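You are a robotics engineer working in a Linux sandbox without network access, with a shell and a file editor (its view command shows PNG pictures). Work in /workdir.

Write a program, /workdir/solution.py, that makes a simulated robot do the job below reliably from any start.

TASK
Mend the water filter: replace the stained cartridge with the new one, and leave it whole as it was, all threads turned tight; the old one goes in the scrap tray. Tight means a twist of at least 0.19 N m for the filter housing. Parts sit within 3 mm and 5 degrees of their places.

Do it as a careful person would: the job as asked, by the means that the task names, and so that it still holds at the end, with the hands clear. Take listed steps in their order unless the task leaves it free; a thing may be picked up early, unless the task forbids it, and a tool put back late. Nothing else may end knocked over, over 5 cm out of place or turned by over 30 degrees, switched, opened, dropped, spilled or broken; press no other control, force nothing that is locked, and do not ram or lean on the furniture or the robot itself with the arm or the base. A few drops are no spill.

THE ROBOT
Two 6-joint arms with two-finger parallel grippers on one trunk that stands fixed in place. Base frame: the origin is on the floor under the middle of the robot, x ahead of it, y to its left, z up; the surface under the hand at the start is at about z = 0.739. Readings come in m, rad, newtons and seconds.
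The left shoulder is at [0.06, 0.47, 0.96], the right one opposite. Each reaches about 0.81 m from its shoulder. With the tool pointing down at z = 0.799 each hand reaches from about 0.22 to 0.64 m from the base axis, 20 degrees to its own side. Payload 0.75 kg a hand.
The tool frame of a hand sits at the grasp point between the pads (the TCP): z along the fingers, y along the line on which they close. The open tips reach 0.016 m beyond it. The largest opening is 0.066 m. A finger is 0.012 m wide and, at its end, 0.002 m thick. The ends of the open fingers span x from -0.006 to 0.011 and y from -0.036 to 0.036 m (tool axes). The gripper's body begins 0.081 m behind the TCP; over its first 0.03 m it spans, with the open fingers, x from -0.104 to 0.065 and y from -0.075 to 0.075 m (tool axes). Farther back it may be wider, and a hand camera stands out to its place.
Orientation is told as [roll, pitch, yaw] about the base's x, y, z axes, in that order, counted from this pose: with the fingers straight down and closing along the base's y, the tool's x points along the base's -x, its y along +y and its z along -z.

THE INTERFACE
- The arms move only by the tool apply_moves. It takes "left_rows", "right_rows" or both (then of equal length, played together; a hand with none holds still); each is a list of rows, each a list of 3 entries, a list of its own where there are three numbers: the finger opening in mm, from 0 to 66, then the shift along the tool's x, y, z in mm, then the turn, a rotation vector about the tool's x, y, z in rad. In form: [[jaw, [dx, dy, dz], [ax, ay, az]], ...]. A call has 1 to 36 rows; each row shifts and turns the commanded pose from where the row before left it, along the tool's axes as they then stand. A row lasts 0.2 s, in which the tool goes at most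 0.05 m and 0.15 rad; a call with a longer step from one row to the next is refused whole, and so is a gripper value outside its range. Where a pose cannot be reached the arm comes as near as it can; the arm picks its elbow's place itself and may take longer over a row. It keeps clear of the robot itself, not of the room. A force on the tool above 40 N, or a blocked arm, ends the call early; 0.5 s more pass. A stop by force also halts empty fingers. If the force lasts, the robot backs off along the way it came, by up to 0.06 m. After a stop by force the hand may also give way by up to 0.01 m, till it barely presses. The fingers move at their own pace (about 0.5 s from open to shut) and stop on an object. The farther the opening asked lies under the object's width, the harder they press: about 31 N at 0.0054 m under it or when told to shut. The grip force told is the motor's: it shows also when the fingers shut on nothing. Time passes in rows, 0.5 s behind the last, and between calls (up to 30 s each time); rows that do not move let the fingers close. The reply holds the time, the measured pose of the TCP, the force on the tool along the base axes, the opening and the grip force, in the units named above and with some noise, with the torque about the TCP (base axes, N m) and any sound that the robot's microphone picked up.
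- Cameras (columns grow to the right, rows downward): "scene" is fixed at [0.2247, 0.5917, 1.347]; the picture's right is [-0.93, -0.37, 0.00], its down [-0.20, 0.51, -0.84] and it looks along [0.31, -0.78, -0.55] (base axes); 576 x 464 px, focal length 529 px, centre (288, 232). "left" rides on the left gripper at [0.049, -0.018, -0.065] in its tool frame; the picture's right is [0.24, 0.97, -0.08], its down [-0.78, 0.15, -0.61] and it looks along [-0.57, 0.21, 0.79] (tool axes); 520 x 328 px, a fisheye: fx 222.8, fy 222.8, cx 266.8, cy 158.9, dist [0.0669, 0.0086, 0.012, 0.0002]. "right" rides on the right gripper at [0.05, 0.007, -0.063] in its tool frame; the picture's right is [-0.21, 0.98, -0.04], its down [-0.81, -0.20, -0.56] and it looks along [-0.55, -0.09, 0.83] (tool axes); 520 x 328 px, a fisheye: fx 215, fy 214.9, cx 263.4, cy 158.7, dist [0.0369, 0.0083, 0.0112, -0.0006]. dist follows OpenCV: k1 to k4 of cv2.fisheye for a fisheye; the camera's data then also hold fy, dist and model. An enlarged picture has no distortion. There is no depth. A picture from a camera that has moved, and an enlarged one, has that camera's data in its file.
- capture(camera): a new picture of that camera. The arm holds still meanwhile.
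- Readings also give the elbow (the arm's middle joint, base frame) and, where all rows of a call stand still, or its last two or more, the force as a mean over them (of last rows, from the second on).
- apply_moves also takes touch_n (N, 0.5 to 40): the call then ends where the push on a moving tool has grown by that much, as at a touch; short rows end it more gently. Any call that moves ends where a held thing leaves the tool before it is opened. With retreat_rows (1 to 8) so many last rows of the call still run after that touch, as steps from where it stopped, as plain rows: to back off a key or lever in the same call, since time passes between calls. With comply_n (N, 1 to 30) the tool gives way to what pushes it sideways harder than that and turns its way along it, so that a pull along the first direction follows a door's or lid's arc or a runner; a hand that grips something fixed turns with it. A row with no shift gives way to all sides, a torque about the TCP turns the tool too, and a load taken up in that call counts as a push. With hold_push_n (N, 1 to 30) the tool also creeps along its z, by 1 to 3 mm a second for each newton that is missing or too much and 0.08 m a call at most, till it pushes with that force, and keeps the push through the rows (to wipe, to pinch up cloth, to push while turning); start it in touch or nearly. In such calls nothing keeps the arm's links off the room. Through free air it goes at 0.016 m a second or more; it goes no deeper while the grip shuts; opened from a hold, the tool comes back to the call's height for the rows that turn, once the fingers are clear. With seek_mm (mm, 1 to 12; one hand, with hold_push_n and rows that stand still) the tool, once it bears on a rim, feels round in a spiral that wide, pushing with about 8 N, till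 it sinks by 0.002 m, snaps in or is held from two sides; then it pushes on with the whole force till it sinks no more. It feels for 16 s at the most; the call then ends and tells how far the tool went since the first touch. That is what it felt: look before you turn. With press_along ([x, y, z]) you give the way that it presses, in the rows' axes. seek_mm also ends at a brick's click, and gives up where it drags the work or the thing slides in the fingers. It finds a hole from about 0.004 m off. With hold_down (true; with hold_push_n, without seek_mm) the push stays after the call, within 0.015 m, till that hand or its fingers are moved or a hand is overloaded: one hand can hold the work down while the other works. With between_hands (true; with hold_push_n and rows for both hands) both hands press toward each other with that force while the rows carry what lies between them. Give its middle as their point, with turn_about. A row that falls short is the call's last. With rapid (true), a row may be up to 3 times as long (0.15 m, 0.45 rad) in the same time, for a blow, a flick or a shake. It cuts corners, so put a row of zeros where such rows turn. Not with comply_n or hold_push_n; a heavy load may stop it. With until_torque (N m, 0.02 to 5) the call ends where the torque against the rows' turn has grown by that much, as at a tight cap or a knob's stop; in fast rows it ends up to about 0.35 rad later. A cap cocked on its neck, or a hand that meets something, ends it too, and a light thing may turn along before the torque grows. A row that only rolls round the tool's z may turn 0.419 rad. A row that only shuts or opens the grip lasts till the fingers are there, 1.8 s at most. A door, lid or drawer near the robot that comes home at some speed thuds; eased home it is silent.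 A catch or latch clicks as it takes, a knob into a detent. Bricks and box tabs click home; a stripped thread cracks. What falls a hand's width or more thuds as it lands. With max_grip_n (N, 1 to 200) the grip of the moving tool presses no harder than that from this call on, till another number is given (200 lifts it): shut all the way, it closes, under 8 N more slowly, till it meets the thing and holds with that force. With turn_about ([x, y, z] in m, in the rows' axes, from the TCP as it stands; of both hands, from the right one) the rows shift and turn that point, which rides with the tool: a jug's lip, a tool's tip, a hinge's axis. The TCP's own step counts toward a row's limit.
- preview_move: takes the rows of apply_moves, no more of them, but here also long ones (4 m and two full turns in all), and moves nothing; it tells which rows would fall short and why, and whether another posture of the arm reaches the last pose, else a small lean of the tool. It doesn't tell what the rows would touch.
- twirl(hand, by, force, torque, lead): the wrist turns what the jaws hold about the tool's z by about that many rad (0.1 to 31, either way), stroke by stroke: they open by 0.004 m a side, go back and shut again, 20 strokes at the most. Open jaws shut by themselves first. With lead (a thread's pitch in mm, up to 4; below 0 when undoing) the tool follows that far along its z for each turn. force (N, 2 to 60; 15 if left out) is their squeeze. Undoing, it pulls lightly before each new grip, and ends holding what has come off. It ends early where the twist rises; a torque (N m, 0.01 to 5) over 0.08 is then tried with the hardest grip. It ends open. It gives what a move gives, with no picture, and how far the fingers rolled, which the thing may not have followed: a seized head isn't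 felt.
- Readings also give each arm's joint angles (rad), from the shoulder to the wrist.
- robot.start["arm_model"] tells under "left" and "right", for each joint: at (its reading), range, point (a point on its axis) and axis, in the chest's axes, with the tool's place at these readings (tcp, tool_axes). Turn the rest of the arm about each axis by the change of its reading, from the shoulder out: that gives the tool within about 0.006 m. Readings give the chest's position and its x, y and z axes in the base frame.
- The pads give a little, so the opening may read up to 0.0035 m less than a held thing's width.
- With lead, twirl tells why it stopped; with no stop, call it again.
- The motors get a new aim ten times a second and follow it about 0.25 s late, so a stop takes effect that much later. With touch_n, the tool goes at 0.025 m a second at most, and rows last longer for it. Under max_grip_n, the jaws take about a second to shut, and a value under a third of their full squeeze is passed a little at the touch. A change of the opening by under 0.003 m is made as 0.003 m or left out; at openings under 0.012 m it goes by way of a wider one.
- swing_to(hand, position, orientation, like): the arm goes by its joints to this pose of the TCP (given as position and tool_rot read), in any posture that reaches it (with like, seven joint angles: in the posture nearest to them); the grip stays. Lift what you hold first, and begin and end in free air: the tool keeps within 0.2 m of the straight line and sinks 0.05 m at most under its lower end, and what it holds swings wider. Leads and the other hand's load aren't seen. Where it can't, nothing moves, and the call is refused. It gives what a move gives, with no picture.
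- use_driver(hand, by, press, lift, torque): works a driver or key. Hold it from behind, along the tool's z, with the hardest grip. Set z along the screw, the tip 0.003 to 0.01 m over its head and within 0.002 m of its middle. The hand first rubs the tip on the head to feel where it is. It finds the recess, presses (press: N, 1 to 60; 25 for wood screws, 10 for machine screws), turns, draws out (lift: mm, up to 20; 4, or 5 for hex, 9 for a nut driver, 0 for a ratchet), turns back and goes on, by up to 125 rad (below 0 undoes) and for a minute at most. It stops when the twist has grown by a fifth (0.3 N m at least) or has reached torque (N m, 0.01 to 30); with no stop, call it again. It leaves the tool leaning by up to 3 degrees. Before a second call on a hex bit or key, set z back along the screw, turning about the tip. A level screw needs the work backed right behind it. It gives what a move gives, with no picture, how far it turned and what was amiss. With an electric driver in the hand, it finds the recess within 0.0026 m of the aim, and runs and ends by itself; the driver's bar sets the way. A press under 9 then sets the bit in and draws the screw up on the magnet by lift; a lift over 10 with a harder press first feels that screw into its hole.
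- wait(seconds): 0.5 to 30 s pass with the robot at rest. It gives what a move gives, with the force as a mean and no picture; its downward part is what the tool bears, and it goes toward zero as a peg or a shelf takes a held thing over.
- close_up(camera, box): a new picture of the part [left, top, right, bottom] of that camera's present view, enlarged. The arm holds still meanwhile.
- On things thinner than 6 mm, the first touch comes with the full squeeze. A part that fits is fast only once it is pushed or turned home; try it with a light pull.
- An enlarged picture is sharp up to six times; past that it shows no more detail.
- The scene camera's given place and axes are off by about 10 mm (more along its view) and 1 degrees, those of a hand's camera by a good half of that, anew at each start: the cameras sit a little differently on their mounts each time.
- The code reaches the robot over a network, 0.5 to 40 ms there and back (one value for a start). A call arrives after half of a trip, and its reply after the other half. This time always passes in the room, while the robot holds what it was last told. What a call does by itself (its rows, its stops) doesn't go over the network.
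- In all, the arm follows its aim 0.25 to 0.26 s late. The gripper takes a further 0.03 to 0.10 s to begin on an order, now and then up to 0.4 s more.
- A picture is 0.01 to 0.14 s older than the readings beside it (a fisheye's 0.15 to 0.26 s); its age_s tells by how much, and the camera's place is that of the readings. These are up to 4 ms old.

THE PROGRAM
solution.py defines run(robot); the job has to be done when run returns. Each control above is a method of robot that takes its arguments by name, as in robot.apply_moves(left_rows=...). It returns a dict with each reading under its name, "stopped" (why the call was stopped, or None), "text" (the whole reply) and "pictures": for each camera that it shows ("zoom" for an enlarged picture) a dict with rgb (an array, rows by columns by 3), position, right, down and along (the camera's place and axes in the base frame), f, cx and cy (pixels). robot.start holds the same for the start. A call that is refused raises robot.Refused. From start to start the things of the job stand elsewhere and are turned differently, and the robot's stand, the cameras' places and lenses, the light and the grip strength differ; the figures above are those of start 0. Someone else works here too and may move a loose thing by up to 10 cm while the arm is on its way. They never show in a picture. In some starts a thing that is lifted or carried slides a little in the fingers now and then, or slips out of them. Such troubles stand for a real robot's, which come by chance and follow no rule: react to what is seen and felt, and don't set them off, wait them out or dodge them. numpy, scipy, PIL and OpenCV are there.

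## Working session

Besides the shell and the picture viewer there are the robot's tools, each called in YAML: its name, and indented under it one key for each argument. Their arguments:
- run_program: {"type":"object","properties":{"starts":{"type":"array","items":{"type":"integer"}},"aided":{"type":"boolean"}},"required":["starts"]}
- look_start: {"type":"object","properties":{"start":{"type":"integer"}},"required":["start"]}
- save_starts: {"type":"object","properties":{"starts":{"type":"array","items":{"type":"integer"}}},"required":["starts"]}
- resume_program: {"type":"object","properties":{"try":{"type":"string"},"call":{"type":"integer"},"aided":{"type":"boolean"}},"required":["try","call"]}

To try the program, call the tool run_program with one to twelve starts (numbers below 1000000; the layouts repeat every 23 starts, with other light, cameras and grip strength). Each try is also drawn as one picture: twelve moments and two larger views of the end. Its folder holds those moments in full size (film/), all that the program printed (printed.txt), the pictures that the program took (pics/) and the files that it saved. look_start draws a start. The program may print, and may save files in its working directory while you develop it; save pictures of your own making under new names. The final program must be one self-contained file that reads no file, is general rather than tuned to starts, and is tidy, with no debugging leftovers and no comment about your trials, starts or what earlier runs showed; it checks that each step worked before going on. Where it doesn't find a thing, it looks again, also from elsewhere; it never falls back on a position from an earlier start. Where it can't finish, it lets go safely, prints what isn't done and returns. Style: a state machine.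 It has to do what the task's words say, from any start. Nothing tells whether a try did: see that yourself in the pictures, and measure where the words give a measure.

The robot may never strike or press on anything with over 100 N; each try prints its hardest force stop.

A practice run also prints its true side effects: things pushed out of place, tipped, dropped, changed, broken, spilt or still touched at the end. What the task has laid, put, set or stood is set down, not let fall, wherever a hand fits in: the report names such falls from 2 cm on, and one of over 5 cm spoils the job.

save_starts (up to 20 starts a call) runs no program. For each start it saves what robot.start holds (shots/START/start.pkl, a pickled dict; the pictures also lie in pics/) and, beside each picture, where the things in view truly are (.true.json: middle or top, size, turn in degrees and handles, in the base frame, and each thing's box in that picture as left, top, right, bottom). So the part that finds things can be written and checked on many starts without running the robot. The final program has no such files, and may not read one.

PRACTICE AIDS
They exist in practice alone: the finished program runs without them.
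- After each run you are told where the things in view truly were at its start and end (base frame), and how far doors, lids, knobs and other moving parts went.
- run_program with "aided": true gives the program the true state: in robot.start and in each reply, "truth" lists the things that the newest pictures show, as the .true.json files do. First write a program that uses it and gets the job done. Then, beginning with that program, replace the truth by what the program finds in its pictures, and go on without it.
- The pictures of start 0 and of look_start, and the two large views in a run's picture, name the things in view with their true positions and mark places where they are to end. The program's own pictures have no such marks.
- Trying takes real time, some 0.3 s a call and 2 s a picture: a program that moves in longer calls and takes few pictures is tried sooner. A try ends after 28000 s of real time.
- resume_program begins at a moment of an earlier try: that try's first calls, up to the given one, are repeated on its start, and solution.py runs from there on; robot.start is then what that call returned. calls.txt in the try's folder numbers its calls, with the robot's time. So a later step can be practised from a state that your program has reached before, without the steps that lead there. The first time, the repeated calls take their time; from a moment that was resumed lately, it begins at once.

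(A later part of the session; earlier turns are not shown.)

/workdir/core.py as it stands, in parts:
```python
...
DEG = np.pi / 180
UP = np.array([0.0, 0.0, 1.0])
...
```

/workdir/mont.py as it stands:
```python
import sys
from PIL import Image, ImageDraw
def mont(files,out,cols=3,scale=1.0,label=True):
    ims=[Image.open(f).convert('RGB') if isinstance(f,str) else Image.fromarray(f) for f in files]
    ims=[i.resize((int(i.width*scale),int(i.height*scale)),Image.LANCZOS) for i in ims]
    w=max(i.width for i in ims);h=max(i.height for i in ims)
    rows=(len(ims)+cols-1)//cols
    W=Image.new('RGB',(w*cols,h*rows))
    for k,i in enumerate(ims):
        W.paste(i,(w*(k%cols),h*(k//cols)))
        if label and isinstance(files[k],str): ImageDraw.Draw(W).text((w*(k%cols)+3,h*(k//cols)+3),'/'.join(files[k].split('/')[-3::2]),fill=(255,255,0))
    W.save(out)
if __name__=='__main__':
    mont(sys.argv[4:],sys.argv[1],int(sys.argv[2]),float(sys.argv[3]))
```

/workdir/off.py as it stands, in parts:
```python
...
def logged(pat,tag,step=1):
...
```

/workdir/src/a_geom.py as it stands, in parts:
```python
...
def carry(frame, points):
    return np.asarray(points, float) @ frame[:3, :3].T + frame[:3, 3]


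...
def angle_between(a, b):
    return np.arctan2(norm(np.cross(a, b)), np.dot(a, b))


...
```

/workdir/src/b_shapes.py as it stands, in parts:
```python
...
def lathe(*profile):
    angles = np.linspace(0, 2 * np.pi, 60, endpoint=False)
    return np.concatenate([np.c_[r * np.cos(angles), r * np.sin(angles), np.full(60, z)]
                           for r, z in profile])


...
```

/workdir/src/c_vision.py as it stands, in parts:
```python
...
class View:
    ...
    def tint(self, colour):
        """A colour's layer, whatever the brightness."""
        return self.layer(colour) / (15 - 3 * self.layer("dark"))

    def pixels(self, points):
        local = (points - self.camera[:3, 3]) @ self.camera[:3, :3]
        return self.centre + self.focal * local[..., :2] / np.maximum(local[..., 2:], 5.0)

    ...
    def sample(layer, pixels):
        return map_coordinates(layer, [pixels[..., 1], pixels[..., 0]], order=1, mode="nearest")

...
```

```bash
cd /workdir && cat src/h_job.py; cat inject.py injsol.py devrun.py devsol.py build.sh after.sh summ.py
```

```text
# ----------------------------------------------------------------- the job

ROLL_START, ROLL_END, ROLL_LIMIT = 2.65, 2.85, 3.0
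THREAD_PITCH = 3.0
TIGHT_TWIST, AIMED_TWIST = 0.19, 0.36
SURVEY_POSES = [pose((330, -170, 1080), pointing(0, 0.3)), pose((340, -200, 1070), pointing(0.7, 0.15)),
                pose((380, -60, 1070), pointing(0.5, 0.3)), pose((380, -300, 1070), pointing(0.2, 0.1))]
CLOSE_VIEWS = [((-40, -30, 110), 0.4, 0.2), ((-50, 0, 65), -0.2, 0.2), ((0, -40, 65), 0.9, 0.1), ((0, 0, 50), 0.5, 0.0)]
LEFT_VIEWS = [(330, 0.6, 0.0), (340, 0.6, -0.6), (300, 0.45, 0.5), (380, 0.7, -0.3), (280, 0.5, 0.0)]
TRAY_VIEWS = [(-10, -125, 250), (-10, 110, 250), (-10, -170, 280), (-10, 160, 280), (-10, 0, 300)]
MOST_TROUBLES = 14


class Job(Handling):
    """The state machine. Each state is a method that returns the next state."""

    def __init__(self, robot):
        super().__init__(robot)
        self.surveyed = self.closing = self.tight = False
        self.strokes_out, self.troubles = 3, 0
        self.seated = set()

    def run(self):
        state = self.decide
        while state:
            dbg('\n==', state.__name__, self.link.readings['t']) if state != self.decide else 0 #D
            try:
                state = state()
            except (Trouble, ValueError, cv2.error) as trouble:
                print(f"{state.__name__}: {trouble}")
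                dbg('Trouble', trouble if isinstance(trouble, Trouble) else __import__('traceback').format_exc()) #D
                self.troubles += 1
                state = self.recover if self.troubles < MOST_TROUBLES + 4 else self.report
            dbg_truth() #D

    def decide(self):
        """Chooses the next step from where the parts are."""
        old, new, cap, housing = self.parts
        places, held = [part.place for part in self.parts], self.holds[self.right]
        if self.troubles >= MOST_TROUBLES or GIVEN_UP in places[1:]:
            return self.withdraw
        if not self.surveyed:
            return self.survey
        if self.tray is None:
            return self.survey_tray
        if self.holds[self.left]:
            return self.scrap_old
        if held and held.held_across():
            return self.park
        if LOST in places:
            return self.search
        if FALLEN in places:
            return self.take_fallen
        if housing.place == ON_FILTER and not self.closing:
            return self.unscrew if self.strokes_out else self.take_housing
        if held is housing and cap not in self.seated or held is cap and new not in self.seated:
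            return self.park
        if cap.place == ON_FILTER and new not in self.seated:
            return self.take_cap
        if old.place not in (IN_TRAY, GIVEN_UP):
            return self.hand_over
        if housing.place == ON_FILTER:
            return self.withdraw if self.tight else self.screw_on
        return self.fit_new if new not in self.seated else self.fit_cap if cap not in self.seated else self.fit_housing

    def sighting(self, arm, goal, box, area):
        """Looks for the closed filter from `goal`: a list of one sighting for `calibrate`, or of none."""
        arm.move(goal)
        view = arm.look(box)
        fit = find_filter(view, self.filter_shape(), self.size, self.floor, area)
        dbg_fit(view, 'survey', self.filter_shape(), fit) #D
        return [(arm.joints(), rigid(inv(fit.pose) @ view.camera))] if fit else []

    def survey(self):
        """Finds the filter and, from several sides of it, its size and the right arm's errors."""
        arm = self.right
        self.left.move(REST["left"])
        arm.find_camera(SURVEY_POSES)
        for goal in SURVEY_POSES:
            sightings = self.sighting(arm, goal, WIDE_BOX, TABLE_AREA)
            if sightings:
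                break
        else:
            raise Trouble("the filter is not found")
        self.base, self.size, arm.slack = calibrate(arm, sightings, self.size, 0.01)
        for shift, yaw, lean in CLOSE_VIEWS:
            top = np.r_[self.base[:2, 3], self.floor + (DECK + self.housing.height) * self.size]
            goal = arm.leaning(pose(top + shift, pointing(yaw, lean)))
            sightings += self.sighting(arm, goal, NEAR_BOX, around(self.base, 140))
            if len(sightings) > 1:
                self.base, self.size, arm.slack = calibrate(arm, sightings, self.size, 0.1)
                self.floor = self.base[2, 3]
        if len(sightings) < 4:
            raise Trouble("the filter is not seen from enough sides")
        dbg('base', self.base[:3, 3], self.size, arm.slack / DEG) #D
        self.map_table()
        self.note_backdrop()
        self.surveyed = True
        return self.decide

    def survey_tray(self):
        """Measures the left arm's errors against the filter, then finds the tray."""
        arm, sightings = self.left, []
        self.make_way(arm)
        goals = [arm.facing(self.level(60)[:3, 3], *view) for view in LEFT_VIEWS]
        arm.find_camera([REST["left"]] + goals)
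        for goal in goals:
            if len(sightings) < 3:
                sightings += self.sighting(arm, goal, WIDE_BOX, around(self.base, 160))
        if len(sightings) < 2:
            raise Trouble("the left camera does not see the filter")
        base, _, arm.slack = calibrate(arm, sightings, self.size, 0.003)
        arm.stand = self.base @ inv(base) @ arm.stand
        dbg('left slack', arm.slack / DEG, base[:3, 3], bearing(arm.stand[:3, 0]) / DEG) #D
        self.search_tray()
        self.rest(arm)
        return self.decide

    def unscrew(self):
        """Turns the housing back by one stroke of the wrist; where it catches, it is eased the other way."""
        arm = self.right
        self.grasp(self.housing, ROLL_START)
        dbg('stroke', self.offset(self.housing), self.right.opening()) #D
        for limit in (0.45, 0.55, 0.7, 0.9, 1.2):
            angle = -ROLL_END - arm.joints()[5]
            if not arm.roll(angle, pace=0.12, sink=THREAD_PITCH * angle / (2 * np.pi), until_torque=limit):
                break
            dbg('caught', arm.joints()[5], arm.read('torque')) #D
            arm.roll(min(0.4, ROLL_LIMIT - arm.joints()[5]), pace=0.1, sink=-1.0, until_torque=1.0)
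        self.let_go(arm, ON_FILTER)
        self.strokes_out -= 1
        return self.decide

    def take_housing(self):
        """Tries with a light pull whether the housing is off its thread, and lifts it off."""
        arm, housing = self.right, self.housing
        self.map_table()
        self.grasp(housing)
        self.watch_filter()
        hand, before = arm.pose(), self.offset(housing)[2]
        route = arm.route([arm.leaning(raised(hand, 30), self.level(housing.entry)[:3, 3])], 3.5)
        for step in range(1, len(route)):
            arm.follow(route[step - 1:step + 1])
            if arm.pose()[2, 3] > hand[2, 3] + 5:
                break
        self.watch_filter()
        dbg('tug', before, self.offset(housing)[2], arm.pose()[2, 3] - hand[2, 3], step) #D
        if self.offset(housing)[2] < min(before + 2.5, 10.0):
            arm.follow(route[step::-1])
            self.strokes_out = 1
            raise Trouble("the housing is still on its thread")
        self.lift_off(housing)
        return self.park

    def take_cap(self):
        self.map_table()
        self.pick_up(self.cap)
        return self.park

    def park(self):
        """Puts down what the right hand holds, and sees that it stands."""
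        part = self.holds[self.right]
        if not part.held_across():
            self.pick_up(part)
        if part is self.cap and 0 < part.in_hand[2, 2] < 0.85 and self.housing.place == STANDING:
            self.tip_cap_over()
        else:
            self.set_down(part)
        if part.place == STANDING:
            self.hover(part)
        return self.decide

    def hand_over(self):
        """Takes the stained cartridge and passes it to the left hand, which grips it across."""
        right, left, old = self.right, self.left, self.old
        self.pick_up(old)
        yaw, lean = 80 * DEG, 60 * DEG
        place = np.array([390, 40, self.floor + TAP_TOP * self.size + 95])
        right.move(right.leaning(raised(right.pose(), place[2] + 25 - right.pose()[2, 3])),
                   pose(place, pointing(yaw, lean)))
        self.look(right)
        for back in (70, 45, 0):
            axes = pointing(yaw, lean - np.pi / 2)
            axes = swing(axes[:, 0], old.pose[:3, 2]) @ axes
            left.move(pose(carry(self.scaled(old.pose), UP * 46), axes) @ pose(-UP * (back + 5)),
                      pace=25.0 if back == 70 else 5.0)
            if back:
                view = left.look()
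                fit = view.refine(STAINED_PLEATS, view.slide(STAINED_PLEATS, self.scaled(old.pose), 35.0))
                dbg_fit(view, 'handover', STAINED_PLEATS, fit) #D
                if not fit.good(0.5):
                    raise Trouble("the left hand does not see the stained cartridge")
                old.pose = rigid(fit.pose)
        in_right = old.in_hand
        try:
            self.shut(left, old)
        except Trouble:
            self.holds[left], old.in_hand = None, in_right
            raise
        self.let_go(right, IN_HAND)
        return self.scrap_old

    def scrap_old(self):
        """Looks past the stained cartridge for the tray, lays it in, and sees that it lies there."""
        arm, old = self.left, self.old
        self.make_way(arm)
        axes = pointing(bearing(-self.laying_pose(self.tray)[:3, 0]))
        goals = [arm.leaning(pose(self.tray[:3, 3] - axes @ view, axes), self.tray[:3, 3]) for view in TRAY_VIEWS]
        for goal in sorted(goals[:2], key=arm.stretch) + goals[2:]:
            self.travel(arm, goal)
            if self.see_tray(self.look(arm, WIDE_BOX)):
                break
        else:
            self.search_tray()
        self.lay_down(raised(self.tray, TRAY_FLOOR))
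        view = self.look(arm, LONG_BOX)
        if self.see_tray(view) and self.see_lying(view, old):
            old.place = IN_TRAY if self.lies_in_tray(old) else FALLEN
        return self.decide

    def fit_new(self):
        return self.fit(self.new)

    def fit_cap(self):
        return self.fit(self.cap)

    def fit(self, part):
        """Sets the part onto the filter, unless it is there, and sees that it is down on its seat."""
        for _ in range(3):
            if part.place == ON_FILTER:
                self.hover(part)
                dbg('seated', self.offset(part)) #D
                if self.offset(part)[2] < 2.5:
                    self.seated.add(part)
                    return self.decide
            self.pick_up(part)
            self.insert(part, part.seat)
            self.let_go(self.right, ON_FILTER)
        raise Trouble(f"the {part.name} is not down on its seat")

    def fit_housing(self):
        """Lowers the housing over the cartridge onto the neck, and starts its thread."""
        arm, housing = self.right, self.housing
        self.pick_up(housing)
        self.closing = True
        self.insert(housing, self.cap.seat)
        self.lower(housing, np.linspace(110, NECK_TOP + 5, 8))
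        for _ in range(4):
            self.line_up(housing, NECK_TOP + 5, settle=False)
            if self.lower(housing, np.arange(NECK_TOP - 1, DECK - 10, -2.5), 4.0) < NECK_TOP - 3.5:
                break
            self.draw_up(housing, 10.0)
        else:
            raise Trouble("the housing does not go onto the neck")
        housing.place = ON_FILTER
        self.turn_in()
        return self.screw_on

    def turn_in(self):
        """One stroke along the thread. Tells whether the twist rose."""
        arm = self.right
        angle = ROLL_END - arm.joints()[5]
        rose = arm.roll(angle, pace=0.15, sink=THREAD_PITCH * angle / (2 * np.pi), until_torque=0.12)
        dbg('screw', rose, arm.joints()[5], arm.read('force'), arm.read('torque')) #D
        self.let_go(arm, ON_FILTER)
        return rose

    def screw_on(self):
        for _ in range(5):
            self.grasp(self.housing, -ROLL_END)
            dbg('stroke', self.offset(self.housing), self.right.opening()) #D
            if self.turn_in():
                return self.tighten
        self.closing = False
        raise Trouble("the housing's thread does not take")

    def tighten(self):
        """Presses the filter onto the table and turns the housing until the twist is well over tight."""
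        arm, housing = self.right, self.housing
        self.grasp(housing)
        hand, twists = arm.pose(), []
        arm.press([raised(hand, -depth) for depth in np.arange(1.5, 14, 1.5)], 7.0)
        while len(twists) < 3 or (np.mean(twists[-3:]) < AIMED_TWIST and len(twists) < 70):
            arm.roll(0.025)
            twists.append(arm.read("torque")[2])
        twist = np.convolve(twists, np.ones(3) / 3, "valid").max()
        dbg('twists', np.array(twists), arm.read('force')) #D
        self.let_go(arm, ON_FILTER)
        self.sight(arm, housing)
        dbg('seated', self.offset(housing), twist) #D
        if twist < TIGHT_TWIST + 0.1:
            raise Trouble(f"the housing took only {twist:.2f} N m")
        if self.offset(housing)[2] > 2.5:
            self.closing, self.strokes_out = False, 3
            raise Trouble(f"the housing binds {self.offset(housing)[2]:.1f} mm over its seat")
        print(f"The housing is tightened with {twist:.2f} N m.")
        self.tight = True
        if self.old.place == GIVEN_UP:
            self.old.place = LOST
        return self.decide

    def search(self):
        part = next(part for part in self.parts if part.place == LOST)
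        self.seated.discard(part)
        part.place = self.search_part(part)
        dbg('found', part.name, part.place, part.pose is not None and (self.along(part, 0.5), part.pose[:3, 2])) #D
        return self.decide

    def take_fallen(self):
        """Picks up a fallen part; what stands too near it is moved first."""
        part = next(part for part in self.parts if part.place == FALLEN)
        arms = [self.left, self.right] if part is self.old else [self.right]
        grips = [(arm, self.choose_grip(arm, part)) for arm in arms]
        dbg('grips', [(arm.side, grip and (round(grip[0], 1), grip[2] is part.pose, grip[3])) for arm, grip in grips]) #D
        grips = [(grip[0] + 25 * (arm is self.left), arm, *grip[2:]) for arm, grip in grips if grip]
        if grips:
            _, arm, part.pose, grip = max(grips, key=first)
            self.pick_up_fallen(arm, part, grip)
            return self.decide
        for other in self.parts:
            if other.place == STANDING and norm((other.pose[:3, 3] - self.along(part, 0.5))[:2]) < 110:
                self.troubles += 1
                self.map_table()
                self.pick_up(other)
                return self.park
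        part.place = GIVEN_UP
        return self.decide

    def recover(self):
        """After a trouble: notes what has left the hands, and draws empty hands back."""
        self.link.call("wait", seconds=1.0)
        for arm, part in self.holds.items():
            if part and not self.gripping(arm):
                self.holds[arm], part.place, part.pose = None, LOST, arm.pose() @ part.in_hand
                dbg('dropped', part.name, 'foot', part.pose[:3, 3] - self.base[:3, 3]) #D
            elif part and part.place != IN_HAND:
                self.holds[arm] = None
        if self.housing.place != IN_HAND:
            self.seated.discard(self.cap)
        for arm, part in self.holds.items():
            if not part:
                arm.set_jaw(OPEN)
                if arm.pose()[2, 3] < self.floor + 250 or arm is self.left and self.holds[self.right] is self.old:
                    arm.draw_back(8.0)
        if self.surveyed and not self.holds[self.left]:
            self.rest(self.left)
        return self.decide

    def withdraw(self):
        """Sets down whatever the hands still hold, and takes them clear."""
        if self.holds[self.right]:
            return self.park
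        if self.holds[self.left]:
            self.make_way(self.left)
            self.lay_down(pose((self.base[0, 3], self.base[1, 3] + 250, self.floor)))
        if self.surveyed:
            self.rest(self.right)
            self.rest(self.left)
        return self.report

    def report(self):
        if self.tight and self.old.place == IN_TRAY:
            print("The filter is mended and the stained cartridge is in the scrap tray.")
            return None
        if not self.tight:
            print("Not done: the filter is not closed tight over the new cartridge.")
        if self.old.place != IN_TRAY:
            print("Not done: the stained cartridge is not in the scrap tray.")
        for part in self.parts:
            print(f"The {part.name} is {part.place}.")
        return None


def run(robot):
    Job(robot).run()
"""practice only: lets a held part drop at a random moment"""
import numpy as np, core
def body(plan):
    def run(rb):
        rng=np.random.default_rng(int(np.asarray(rb.start['pictures']['scene']['rgb']).sum())+plan.get('seed',0))
        J=core.Job(rb); name,nth,lo,hi,*more=plan['drops'][rng.integers(len(plan['drops']))]
        tilt=more[0] if more else 0
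        dist=rng.uniform(lo,hi); st=dict(done=False,count=0,was=False,run=0.0); play=core.Arm.play
        core.dbg('INJECT',name,nth,dist,tilt)
        def patched(arm,rows,**o):
            part=getattr(J,name); held=J.holds[arm] is part and part.place==core.IN_HAND and sum(p is part for p in J.holds.values())==1
            now=part.place==core.IN_HAND
            if now and not st['was']: st['count']+=1; st['run']=0.0
            st['was']=now
            if held and not st['done'] and st['count']==nth:
                for k,r in enumerate(rows):
                    st['run']+=np.linalg.norm(r[1])
                    if st['run']>dist:
                        st['done']=True
                        if k: play(arm,rows[:k],**o)
                        key=arm.side+'_rows'
                        if tilt:
                            n=int(abs(tilt)/8)+1; s=np.radians(tilt)/n
                            arm.link.call('apply_moves',**{key:[[0,[0,0,0],[0,s,0]]]*n+[[66,[0,0,0],[0,0,0]]]*3+[[66,[0,0,0],[0,-s,0]]]*n})
                        else:
                            arm.link.call('apply_moves',**{key:[[66,r[1],r[2]] for r in rows[k:k+2]]})
                        arm.link.call('apply_moves',**{key:[[0,[0,0,0],[0,0,0]]]*2})
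                        raise core.Trouble(f'INJECTED drop of {name} after {dist:.0f} mm')
            return play(arm,rows,**o)
        core.Arm.play=patched
        if plan.get('until'):
            setattr(J,plan['until'],J.report)
        J.run()
    return run
import sys; sys.path.insert(0,'/workdir')
import devrun, inject
PLAN=dict(drops=[('cap',1,90,200,-45)],until='fit_housing')
def run(robot): devrun.go(robot,inject.body(PLAN))
import sys; sys.path.insert(0,'/workdir')
import numpy as np, cv2, os, traceback, pickle
import core
from core import *
np.set_printoptions(precision=2,suppress=True,linewidth=170)
class Rec:
    def __init__(s,robot,out):
        s.r=robot; s.log=[('start',{},robot.start)]; s.start=robot.start; s.Refused=robot.Refused; s.T={}; s.shown={}; s.n=-1; s.out=out
    def __getattr__(s,n):
        def f(**k):
            o=getattr(s.r,n)(**k); s.log.append((n,k,o))
            if o['pictures']: s.n+=1
            for t in o.get('truth',[]): s.T[t['name']]=t
            ex=[l for l in o['text'].split('\n') if l and not l.startswith(('left_','right_','chest','t:')) and 'joints allow' not in l]
            if ex and not o['pictures']: s.out('  !! call',len(s.log)-1,o.get('t'),ex)
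            return o
        return f
def go(robot,body=None):
    f=open('dbg.txt','w')
    def out(*a,**k): print(*a,**k,file=f,flush=True)
    fits=[]
    rb=Rec(robot,out); os.makedirs('ov',exist_ok=True)
    def fit(view,tag,shape,ft):
        if ft is not None: fits.append((rb.n,tag,[(p.colour,p.corners,p.crisp) for p in shape],ft.pose,view.camera,list(view.covers)))
        if not hasattr(view,'im'): view.im=(255*(view.rgb/255.)**.65).astype(np.uint8); view.k=0; view.n=rb.n
        if ft is not None:
            for pts,n in view.outline(shape,ft.pose):
                for a in view.pixels(carry(ft.pose,pts)): cv2.circle(view.im,tuple(np.round(a).astype(int)),1,(255,255,0),-1)
            tag+=f' {ft.shares} {ft.counts}'
        view.k+=1; cv2.putText(view.im,f'{view.n} {tag}',(4,18*view.k),0,.55,(255,255,0),1,cv2.LINE_AA)
        cv2.imwrite(f'ov/{view.n:03d}.jpg',view.im[...,::-1]); out('    pic',view.n,tag,'' if ft is not None else 'NONE')
    def truth(*names):
        for n,t in rb.T.items():
            if n in('filter housing','water filter','centring cap','new cartridge','stained cartridge','scrap tray'):
                l=(t['centre'],t['yaw'],t['tilt'],t['foot_top_z'])
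                if n in names or (not names and rb.shown.get(n)!=l): out('   true',n,*l); rb.shown[n]=l
    core.dbg,core.dbg_fit,core.dbg_truth=out,fit,truth
    core.dbg_img=lambda im: cv2.imwrite(f'ov/{rb.n:03d}_m.jpg',im.astype(np.uint8))
    try: (body or core.run)(rb)
    except Exception as e: out(traceback.format_exc()); truth(); print('FAILED',repr(e))
    finally: pickle.dump(rb.log,open('log.pkl','wb')); pickle.dump(fits,open('fits.pkl','wb'))
import sys; sys.path.insert(0,'/workdir')
import devrun
def run(robot): devrun.go(robot)
#!/bin/bash
cd /workdir; cat src/[a-z]_*.py > core.py
cat >> core.py <<'F'


def dbg(*a, **k): pass
dbg_fit = dbg_truth = dbg_img = dbg
F
cat src/[a-z]_*.py | grep -v '#D$' > final.py
#!/bin/bash
# after.sh RUN pattern nlines
awk -v p="$2" '$0~p{f=1} f' /workdir/runs/*$1/dbg.txt | grep -v '^$' | sed 's/np.float64//g; s/array//g; s/\([0-9]\.[0-9][0-9]\)[0-9]*/\1/g; s/  */ /g; s/centring //; s/; the commanded pose is now the measured one//' | cut -c1-${4:-150} | head -$3
import sys,glob,re
for d in sorted(glob.glob(f'/workdir/runs/{sys.argv[1]}_*'),key=lambda d:int(d.split('start')[1])):
    L=open(d+'/dbg.txt').read().split('\n');st='';n=int(d.split('start')[1]);print('#',n,'layout',n%23)
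    for i,l in enumerate(L):
        if l.startswith('=='): st=l.split()[1]
        if '!!' in l or re.match(r'\S*(Error|Trouble)',l) or (len(sys.argv)>2 and re.search(sys.argv[2],l)): print('  ',st,':',l.strip()[:230].replace('; the commanded pose is now the measured one',''))
    print('   last',st)
```

```bash
cd /workdir && cat off.py ov.py ed.py; ls runs | tail -40; ls runs/025_*117* runs/025_*117*/film
```

```text
"""offline helpers: replay a logged picture into core.Arm"""
import pickle, numpy as np, cv2
from core import *
from geo import bright
from mont import mont
np.set_printoptions(precision=2,suppress=True,linewidth=170)
class Fake:
    Refused=KeyError
    def __init__(s,run):
        s.log=pickle.load(open(f'/workdir/runs/{run}/log.pkl','rb'));s.start=s.log[0][2];s.pics=[];last=dict(s.start);s.T={}
        for i,(n,k,o) in enumerate(s.log):
            last.update(o)
            for t in o.get('truth',[]): s.T[t['name']]=t
            if i and o['pictures']: s.pics.append((i,k.get('camera'),dict(last),dict(s.T)))
    def at(s,k): s.k=k; return s.pics[k][3]
    def close_up(s,**k): return s.pics[s.k][2]
def draw(view,items,sc=1,covers=()):
    im=cv2.resize(bright(view.rgb),None,fx=sc,fy=sc,interpolation=cv2.INTER_CUBIC)
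    for shape,frame in items:
        for pts,n in view.outline(shape,frame,covers):
            for a in (view.pixels(carry(frame,pts))+.5)*sc-.5: cv2.circle(im,tuple(np.round(a).astype(int)),0 if sc<1.5 else 1,(255,255,0),-1)
    return im

Fake.wait=lambda s,**k:s.pics[s.k][2]

import glob,re
def logged(pat,tag,step=1):
    for d in sorted(glob.glob(f'/workdir/runs/{pat}')):
        try: fits=pickle.load(open(d+'/fits.pkl','rb'))
        except FileNotFoundError: continue
        fits=[f for f in fits if re.search(tag,f[1])][::step]
        if not fits: continue
        F=Fake(d.split('/')[-1])
        for n,t,shape,frame,cam,covers in fits:
            v=View(F.pics[n][2]['pictures']['zoom'],cam); v.covers=covers
            yield d.split('/')[-1],n,t,[Piece(c,p,lambda _,k=k:k) for c,p,k in shape],frame,v
import sys,glob
from mont import mont
run=sorted(glob.glob(f'/workdir/runs/*{sys.argv[1]}'))[-1]
fs=[f'{run}/ov/{int(a.rstrip("m")):03d}{"_m" if a.endswith("m") else ""}.jpg' for a in sys.argv[2:]]
mont(fs,'/tmp/a.png',min(len(fs),3) if len(fs)<7 else 4,1 if len(fs)<7 else .8,False)
def edit(p,*pairs):
    p='/workdir/src/'+p+'.py'; s=open(p).read()
    for a,b in pairs:
        assert s.count(a)==1,(p,a,s.count(a))
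        s=s.replace(a,b)
    open(p,'w').write(s)
def swap(p,a,b,new):
    p='/workdir/src/'+p+'.py'; s=open(p).read(); i=s.index(a); j=s.index(b,i); open(p,'w').write(s[:i]+new+s[j:])
018_start55
018_start56
018_start70
018_start72
018_start73
018_start76
018_start77
018_start78
018_start79
018_start80
019_start55
020_start55
021_start100
021_start103
021_start92
021_start93
021_start94
021_start95
021_start96
021_start97
021_start98
021_start99
022_start115
022_start117
022_start119
022_start121
022_start123
022_start126
023_start115
023_start117
023_start123
023_start126
024_start116
024_start118
024_start120
025_start115
025_start117
025_start118
025_start119
025_start120
runs/025_start117:
calls.txt
dbg.txt
film
film.png
fits.pkl
log.pkl
ov
pics
printed.txt
solution.py

runs/025_start117/film:
00_0s.png
01_23s.png
02_61s.png
03_89s.png
04_119s.png
05_175s.png
06_217s.png
07_309s.png
08_386s.png
09_477s.png
10_652s.png
11_699s.png
```

```bash
cd /workdir && cat > t1.py <<'E'
from off import *
for pat in ('022_*','023_*','025_*'):
  for run,n,t,shape,frame,v in logged(pat,'dropped cap'):
    out=[]
    for r in (5,10,17,22.7,28):
        px=v.pixels(carry(frame,lathe((r,0))))
        out.append(np.median(v.sample(v.tint('blue'),px)))
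    print(run,n,frame[:3,3],round(angle_between(frame[:3,2],-UP)/DEG),np.array(out)*100)
E
python t1.py
```

```text
025_start115 43 [ 567.   -326.75  789.47] 0 [35.94 29.59 31.42 20.2   1.76]
025_start115 44 [ 566.79 -327.13  789.7 ] 0 [20.55 31.37 31.54 31.19 -0.87]
025_start115 45 [ 485.87 -243.87  763.85] 0 [ 1.22  0.93  0.83 -0.5  -1.92]
025_start115 46 [ 474.07 -237.64  747.83] 10 [ 0.78  0.44  0.58  0.18 -2.05]
025_start115 47 [ 473.96 -237.72  746.97] 9 [ 1.16  0.55  0.82  0.47 -2.1 ]
025_start115 48 [ 447.08 -262.33  782.03] 0 [ 1.73  1.36  1.18 -0.71 -1.87]
025_start115 49 [ 448.76 -265.84  751.72] 0 [ 1.35  1.14  1.22  1.24 -1.73]
025_start115 50 [ 456.27 -268.88  766.84] 40 [ 1.14  1.11  1.06 -0.8  -2.03]
025_start115 51 [ 447.02 -267.19  747.1 ] 0 [ 1.36  1.45  1.13  1.02 -1.87]
025_start115 52 [ 446.63 -266.88  746.62] 0 [ 1.61  1.61  1.49  1.21 -1.78]
025_start117 45 [ 598.22 -260.8   796.94] 0 [32.74 27.96 29.31 19.29  1.8 ]
025_start117 46 [ 600.97 -261.52  793.05] 0 [26.15 30.05 30.19 29.87  0.11]
025_start117 47 [ 604.61 -146.96  763.41] 0 [ 4.23  4.16  4.1   3.4  -0.69]
025_start117 48 [ 603.62 -144.3   761.56] 0 [ 3.58  3.57  4.    3.9  -1.27]
025_start117 49 [ 603.57 -144.03  761.44] 0 [ 3.55  3.22  3.43  3.83 -1.41]
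025_start117 50 [ 603.61 -143.84  761.29] 0 [ 3.65  3.22  3.8   4.04 -1.21]
025_start117 51 [ 603.71 -144.12  761.6 ] 0 [ 3.32  2.94  3.56  3.93 -1.33]
025_start117 52 [ 603.43 -144.05  761.36] 0 [ 3.43  3.38  4.01  3.99 -1.29]
025_start117 53 [ 603.7  -144.29  761.68] 0 [ 3.69  3.3   3.35  3.7  -1.33]
025_start117 54 [ 603.68 -144.02  761.23] 0 [ 3.74  3.54  4.43  3.96 -1.38]
025_start117 55 [ 603.75 -144.02  761.41] 0 [ 3.49  3.2   3.62  3.73 -1.33]
025_start117 56 [ 603.53 -144.01  761.35] 0 [ 3.46  3.32  3.9   4.18 -1.31]
025_start117 57 [ 603.51 -144.2   761.36] 0 [ 3.32  3.29  3.85  4.   -1.35]
025_start117 58 [ 602.21 -142.85  762.89] 0 [ 3.82  3.6   4.92  3.77 -1.71]
025_start117 59 [ 602.97 -142.74  760.81] 0 [ 4.56  4.29  5.15  3.72 -0.59]
025_start117 61 [ 417.36 -360.22  749.3 ] 35 [ 3.43  3.2   3.09  2.14 -1.5 ]
025_start117 62 [ 412.4  -353.7   760.41] 0 [ 2.96  2.83  2.35  2.88 -1.91]
025_start117 63 [ 412.74 -353.61  760.76] 0 [ 3.35  3.12  2.3   3.07 -1.98]
025_start118 43 [ 274.77 -205.54  784.61] 0 [28.67 24.79 25.51 18.37 -1.39]
025_start118 44 [ 274.71 -205.63  784.58] 0 [ 0.9  25.46 25.33 25.13 -2.08]
025_start118 53 [ 351.24 -425.85  784.92] 0 [29.81 25.91 27.11 22.1   5.8 ]
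025_start118 54 [ 351.71 -426.53  784.19] 0 [21.45 27.12 27.26 26.93  5.62]
025_start118 55 [ 182.63 -425.84  759.4 ] 46 [1.55 1.48 1.49 1.39 1.42]
025_start118 61 [ 538.03 -373.85  790.37] 34 [17.7  12.03  1.66 -1.38 -1.83]
025_start118 63 [ 569.71 -373.58  768.07] 33 [19.58 17.77 12.84  4.53 -1.57]
025_start118 65 [ 273.48 -403.48  800.18] 37 [-0.72 -0.65 -0.67 -0.86 -1.56]
025_start118 67 [ 374.04 -115.45  754.66] 34 [-20.82 -20.18 -18.82  -6.23  -1.06]
025_start118 68 [ 373.12 -116.91  750.36] 58 [-19.24 -19.12 -19.   -12.79  -0.95]
025_start119 46 [ 593.74 -326.95  801.28] 0 [35.12 27.44 28.84 19.05 -0.97]
025_start119 47 [ 594.18 -327.57  800.72] 0 [33.14 28.98 29.39 28.93 -3.96]
025_start119 49 [ 563.43 -303.    798.77] 0 [29.41 27.28 28.39 19.09 -2.34]
025_start119 50 [ 562.86 -303.17  799.78] 0 [-0.39 28.19 27.97 27.98 -3.36]
025_start119 58 [ 461.47 -355.95  795.06] 32 [5.58 4.99 4.83 6.76 5.09]
025_start119 60 [ 302.77 -249.45  801.2 ] 0 [21.8  25.41 25.89 22.4  -4.03]
025_start119 62 [ 321.84 -247.54  802.14] 0 [25.94 27.2  27.96 20.58 -3.43]
025_start119 63 [ 321.55 -247.79  802.3 ] 0 [ 2.09 27.54 27.58 27.46 -3.98]
025_start119 71 [ 405.97 -349.19  796.04] 0 [ 7.34  7.47  7.81 16.7  10.21]
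025_start119 72 [ 441.72 -384.8   785.73] 20 [ 9.91  9.67 12.13 10.16  9.27]
025_start119 74 [ 403.37 -181.05  790.82] 24 [ 0.68  0.42  0.27  0.08 -1.35]
025_start119 76 [ 403.76 -177.18  786.52] 0 [ 0.94  0.5  -0.01 -0.23 -1.87]
025_start119 77 [ 401.21 -180.89  795.78] 0 [ 0.52  0.16 -0.08  0.88 -1.72]
025_start119 78 [ 400.09 -184.09  793.72] 13 [ 0.61  0.5   0.31  0.2  -2.59]
025_start119 79 [ 400.82 -183.32  793.35] 0 [ 0.76  0.25  0.34  0.77 -2.42]
025_start120 43 [ 498.05 -207.32  794.09] 0 [38.9  34.93 36.8  25.12  1.95]
025_start120 44 [ 497.46 -207.69  795.1 ] 0 [17.04 36.99 37.14 36.74 -0.56]
025_start120 46 [ 472.49 -208.33  797.35] 0 [31.28 34.35 35.68 26.85  0.23]
025_start120 47 [ 472.81 -208.49  796.37] 0 [ 0.81 35.74 35.95 35.72 -0.16]
025_start120 56 [ 509.7  -294.69  791.95] 0 [11.28 11.08 11.6  22.56 10.88]
025_start120 59 [ 313.43 -328.51  797.21] 0 [22.38 32.84 33.45 27.97 -0.25]
025_start120 62 [385.23 -79.81 761.69] 33 [-22.38 -22.76 -20.85  -0.58   2.2 ]
025_start120 63 [384.41 -78.69 752.21] 40 [-21.56 -21.69 -21.33   2.47   2.16]
```

```bash
cd /workdir && for d in runs/0{12,13,14,15,16,17,18,21,24}_*; do if grep -q -i "left the tool\|not in the .* hand" $d/printed.txt 2>/dev/null; then echo "$d: $(grep -i 'left the tool\|not in the .* hand' $d/printed.txt | head -3 | cut -c1-110 | tr '\n' '|') => $(tail -1 $d/printed.txt | cut -c1-60)"; fi; done; ls -d runs/0{12,13,14,15,16,17,18,21,24}_* | wc -l
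```

```text
runs/014_start46: FAILED Trouble('the right arm was stopped: stopped in row 5 (right hand): the held thing left the tool; the co| => FAILED Trouble('the right arm was stopped: stopped in row 5 
runs/015_start49: FAILED Trouble('the right arm was stopped: stopped in row 11 (right hand): the held thing left the tool; the c| => FAILED Trouble('the right arm was stopped: stopped in row 11
runs/016_start50: 0.342 0.35 13.8  | 0.391 0.41 12.7  | 0.443 0.37 12.3  | 0.51 0.25 9.4  | 0.552 0.3 10.4  | 0.553 0.63 11.7  || => 0.342 0.35 13.8  | 0.391 0.41 12.7  | 0.443 0.37 12.3  | 0.5
runs/017_start70: hand_over: the right arm was stopped: stopped in row 10 (right hand): the held thing left the tool; the comman| => Not done: [('stained cartridge', 'in the hand'), ('new cartr
runs/018_start55: take_housing: the housing is not in the right hand|take_housing: the right arm was stopped: stopped in row 11 (right hand): the held thing left the tool; the com|unscrew: the right arm was stopped: stopped in row 10 (right hand): the held thing left the tool; the commande| => The filter is mended and the stained cartridge is in the scr
runs/018_start77: hand_over: the right arm was stopped: stopped in row 8 (right hand): the held thing left the tool; the command| => The filter is mended and the stained cartridge is in the scr
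runs/018_start79: take_housing: the right arm was stopped: stopped in row 4 (right hand): the held thing left the tool; the comm| => The filter is mended and the stained cartridge is in the scr
runs/021_start100: fit_housing: the right arm was stopped: stopped in row 4 (right hand): the held thing left the tool; the comma| => Not done: [('stained cartridge', 'in the tray'), ('new cartr
runs/021_start99: fit_new: the right arm was stopped: stopped in row 5 (right hand): the held thing left the tool; the commanded| => Not done: [('stained cartridge', 'in the tray'), ('new cartr
runs/024_start116: park: the right arm was stopped: stopped in row 18 (right hand): the held thing left the tool; the commanded p| => The housing is standing on the table.
46
```

```bash
cd /workdir && ./after.sh 025_start119 INJECTED 120 170
```

```text
Trouble INJECTED drop of cap after 110 mm
 true cap [0.40, -0.18, 0.78] 75.0 180 [0.77, 0.79]
== recover 240.9
dropped cap foot [-26.67 -38.19 196.43]
== search 246.6
 pic 44 search filter [1. 0. 0.89] [29 0 88] 
 pic 45 filter [0. 0.85] [ 0 131] 
 pic 45 top capFalse [0. 0.29] [ 0 76] 
 pic 45 top capFalse [0. 0.29] [ 0 85] 
 pic 46 search NONE
 pic 46 dropped cap [1.] [27] 
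 cap at [ 593.74 -326.95 788.54] [-0. -0. 1.]
 pic 47 dropped cap [1.] [63] 
 cap at [ 594.18 -327.58 787.99] [0. 0. 1.]
found cap fallen over (([ 594.18, -327.58, 794.35]), ([0., 0., 1.]))
== take_fallen 255.9
grips [('right', ((-36.7), True, Grip(share=0.6, yaw=(5.23), tilt=0.43, lean=0, aside=0, depth=13)))]
 pic 48 dropped cap NONE
 pic 48 dropped cap NONE
Trouble the cap is not seen where it was
== recover 262.5
== search 268.6
 pic 49 search NONE
 pic 49 dropped cap [1.] [30] 
 cap at [ 563.43 -303. 786.04] [-0. -0. 1.]
 pic 50 dropped cap [1.] [99] 
 cap at [ 562.86 -303.17 787.04] [-0. -0. 1.]
found cap fallen over (([ 562.86, -303.17, 793.41]), ([-0., -0., 1.]))
== take_fallen 274.5
grips [('right', None)]
 pic 51 top new cartridgeTrue [1.] [27] 
 pic 51 top housingTrue [1.] [28] 
 pic 52 top new cartridgeTrue [1.] [50] 
 grasp miss [ -4.7 -1.88 -20.56] [-0.31 -0.32 4.3 ]
 pic 53 top new cartridgeTrue [1.] [55] 
 grasp miss [0.23 0.51 1.05] [ 0.16 0.24 -0.43]
 pic 54 held new cartridge [1. 0.91] [41 22] 
 true new cartridge [0.54, -0.31, 0.81] -87.0 1 [0.75, 0.87]
== park 292.0
 pic 55 held new cartridge [1. 0.91] [42 22] 
spot new cartridge [ 318. -268. 729.96]
 pic 56 held new cartridge [1. 0.95] [41 22] 
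-0.6/-0.4 0.6/0.5 0.4/0.6 0.1/1.1 2.1/6.5 pic 57 top new cartridgeTrue [1.] [46] 
 true new cartridge [0.32, -0.27, 0.79] -68.0 0 [0.73, 0.85]
== take_fallen 311.8
grips [('right', ((-3.8), True, Grip(share=0.6, yaw=(0.26), tilt=0.0, lean=0, aside=0, depth=13)))]
 pic 58 dropped cap NONE
 pic 58 dropped cap [0.88] [24] 
 cap at [ 466.21 -360.86 784.31] [-0.37 0.39 0.84]
 grasp miss [-109.69 27.38 -52.72] [-0.71 0.37 0.38]
 pic 59 dropped cap NONE
 pic 59 dropped cap NONE
Trouble the cap is not seen where it was
 true filter housing [0.44, -0.37, 0.81] 87.0 0 [0.73, 0.88]
== recover 322.8
 true filter housing [0.44, -0.37, 0.81] 85.0 0 [0.73, 0.88]
== search 328.9
 pic 60 search NONE
 pic 60 dropped cap [1.] [32] 
 cap at [ 302.77 -249.45 788.46] [ 0. -0. 1.]
 pic 61 dropped cap NONE
 pic 61 dropped cap NONE
 pic 60 top capFalse [0. 1.] [ 0 52] 
 pic 60 top capFalse [0. 0.28] [ 0 40] 
 pic 60 top capFalse [0. 0.65] [ 0 48] 
 pic 60 top capFalse [0. 0.27] [ 0 41] 
 pic 60 top capFalse [0. 0.4] [ 0 40] 
 pic 62 search NONE
 pic 62 dropped cap [1.] [28] 
 cap at [ 321.84 -247.54 789.4 ] [-0. -0. 1.]
 pic 63 dropped cap [1.] [86] 
 cap at [ 321.55 -247.8 789.57] [0. 0. 1.]
found cap fallen over (([ 321.55, -247.8 , 795.94]), ([0., 0., 1.]))
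 true filter housing [0.44, -0.37, 0.81] 85.0 0 [0.73, 0.88]
== take_fallen 338.4
grips [('right', None)]
 pic 64 top new cartridgeTrue [1.] [38] 
 pic 64 top housingTrue [1.] [29] 
 pic 65 top new cartridgeTrue [1.] [47] 
 grasp miss [ -0.33 -2.89 -23.13] [ 0.48 -0.11 3.92]
 pic 66 top new cartridgeTrue [1.] [55] 
 grasp miss [ 0.3 -0.16 -0.67] [-0.29 0.08 -0.08]
 pic 67 held new cartridge [1. 0.95] [42 22] 
 true new cartridge [0.31, -0.27, 0.82] -68.0 0 [0.76, 0.87]
== park 354.6
 pic 68 held new cartridge [1. 0.95] [42 22] 
spot new cartridge [ 546. -244. 729.96]
 pic 69 held new cartridge [0.93 0.95] [42 22] 
-1.5/-0.3 -1.8/-1.2 -0.4/0.2 0.3/0.3 -0.4/0.1 1.7/6.3 pic 70 top new cartridgeTrue [1.] [45] 
 true new cartridge [0.54, -0.25, 0.79] -80.0 0 [0.73, 0.85]
== take_fallen 373.0
grips [('right', ((-3.7), True, Grip(share=0.6, yaw=(0.78), tilt=0.0, lean=0, aside=0, depth=13)))]
 pic 71 dropped cap [0.77] [39] 
 cap at [ 405.97 -349.19 783.3 ] [-0. 0. 1.]
 grasp miss [-13.05 132.28 -59.18] [ 0.53 -0.65 0.44]
 pic 72 dropped cap NONE
 pic 72 dropped cap [0.79] [38] 
 cap at [ 438.8 -381.64 773.75] [ 0.23 -0.25 0.94]
 grasp miss [ -1.69 49.04 -12.33] [-0.27 -0.57 -0.25]
 pic 73 dropped cap NONE
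 pic 73 dropped cap NONE
Trouble the cap is not seen where it was
 true filter housing [0.51, -0.44, 0.77] 48.0 90 [0.72, 0.81]
== recover 388.7
== search 394.9
 pic 74 search NONE
 pic 74 dropped cap NONE
 pic 74 dropped cap [0.93] [27] 
 cap at [ 398.15 -181.15 779.21] [0.41 0.01 0.91]
 pic 75 dropped cap NONE
 pic 75 dropped cap NONE
 pic 74 top capFalse [0. 0.38] [ 0 48] 
 pic 74 top capFalse [0. 0.31] [ 0 48] 
 pic 74 top capFalse [0. 0.31] [ 0 48] 
 pic 74 top capFalse [0. 0.69] [ 0 48] 
 pic 76 search NONE
 pic 76 dropped cap [0.93] [28] 
 cap at [ 403.76 -177.18 786.52] [-0. -0. -1.]
 pic 77 dropped cap [0.81] [68] 
 cap at [ 401.21 -180.89 795.78] [ 0. -0. -1.]
```

```bash
cd /workdir && grep -h "true centring\|dropped centring" runs/025_start118/dbg.txt | tail -4;  grep -h "true centring\|dropped centring" runs/025_start120/dbg.txt | tail -4; grep -h "true centring\|dropped centring" runs/025_start115/dbg.txt | tail -14; python -c "
from mont import mont
import glob
mont([sorted(glob.glob('runs/025_start%d/film/*'%n))[k] for n,k in ((118,8),(118,11),(120,8),(120,11))],'/tmp/a.png',2,1,False)"
```

```text
   true centring cap [0.371, -0.132, 0.876] -93.0 0 [0.865, 0.887]
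   true centring cap [0.37, -0.131, 0.911] -92.0 1 [0.899, 0.922]
   true centring cap [0.345, -0.248, 0.913] -106.0 0 [0.902, 0.925]
dropped centring cap foot [ -27.56 -118.06  173.96]
   true centring cap [0.382, -0.095, 0.888] -103.0 0 [0.875, 0.9]
   true centring cap [0.383, -0.096, 0.926] -103.0 0 [0.914, 0.939]
   true centring cap [0.426, -0.184, 0.757] 58.0 103 [0.72, 0.794]
dropped centring cap foot [ -29.08 -114.56  190.99]
   true centring cap [0.458, -0.142, 0.882] -104.0 0 [0.871, 0.894]
   true centring cap [0.457, -0.142, 0.882] -104.0 0 [0.871, 0.894]
   true centring cap [0.457, -0.142, 0.918] -105.0 0 [0.907, 0.929]
   true centring cap [0.479, -0.234, 0.75] -106.0 0 [0.739, 0.762]
dropped centring cap foot [-37.71 -58.97 178.36]
dropped centring cap foot [ 20.6  -92.39   0.43]
   true centring cap [0.453, -0.264, 0.75] -105.0 0 [0.739, 0.762]
   true centring cap [0.451, -0.266, 0.797] -104.0 1 [0.786, 0.809]
   true centring cap [0.372, -0.277, 0.75] 118.0 0 [0.739, 0.762]
   true centring cap [0.468, -0.138, 0.883] 126.0 0 [0.871, 0.894]
```

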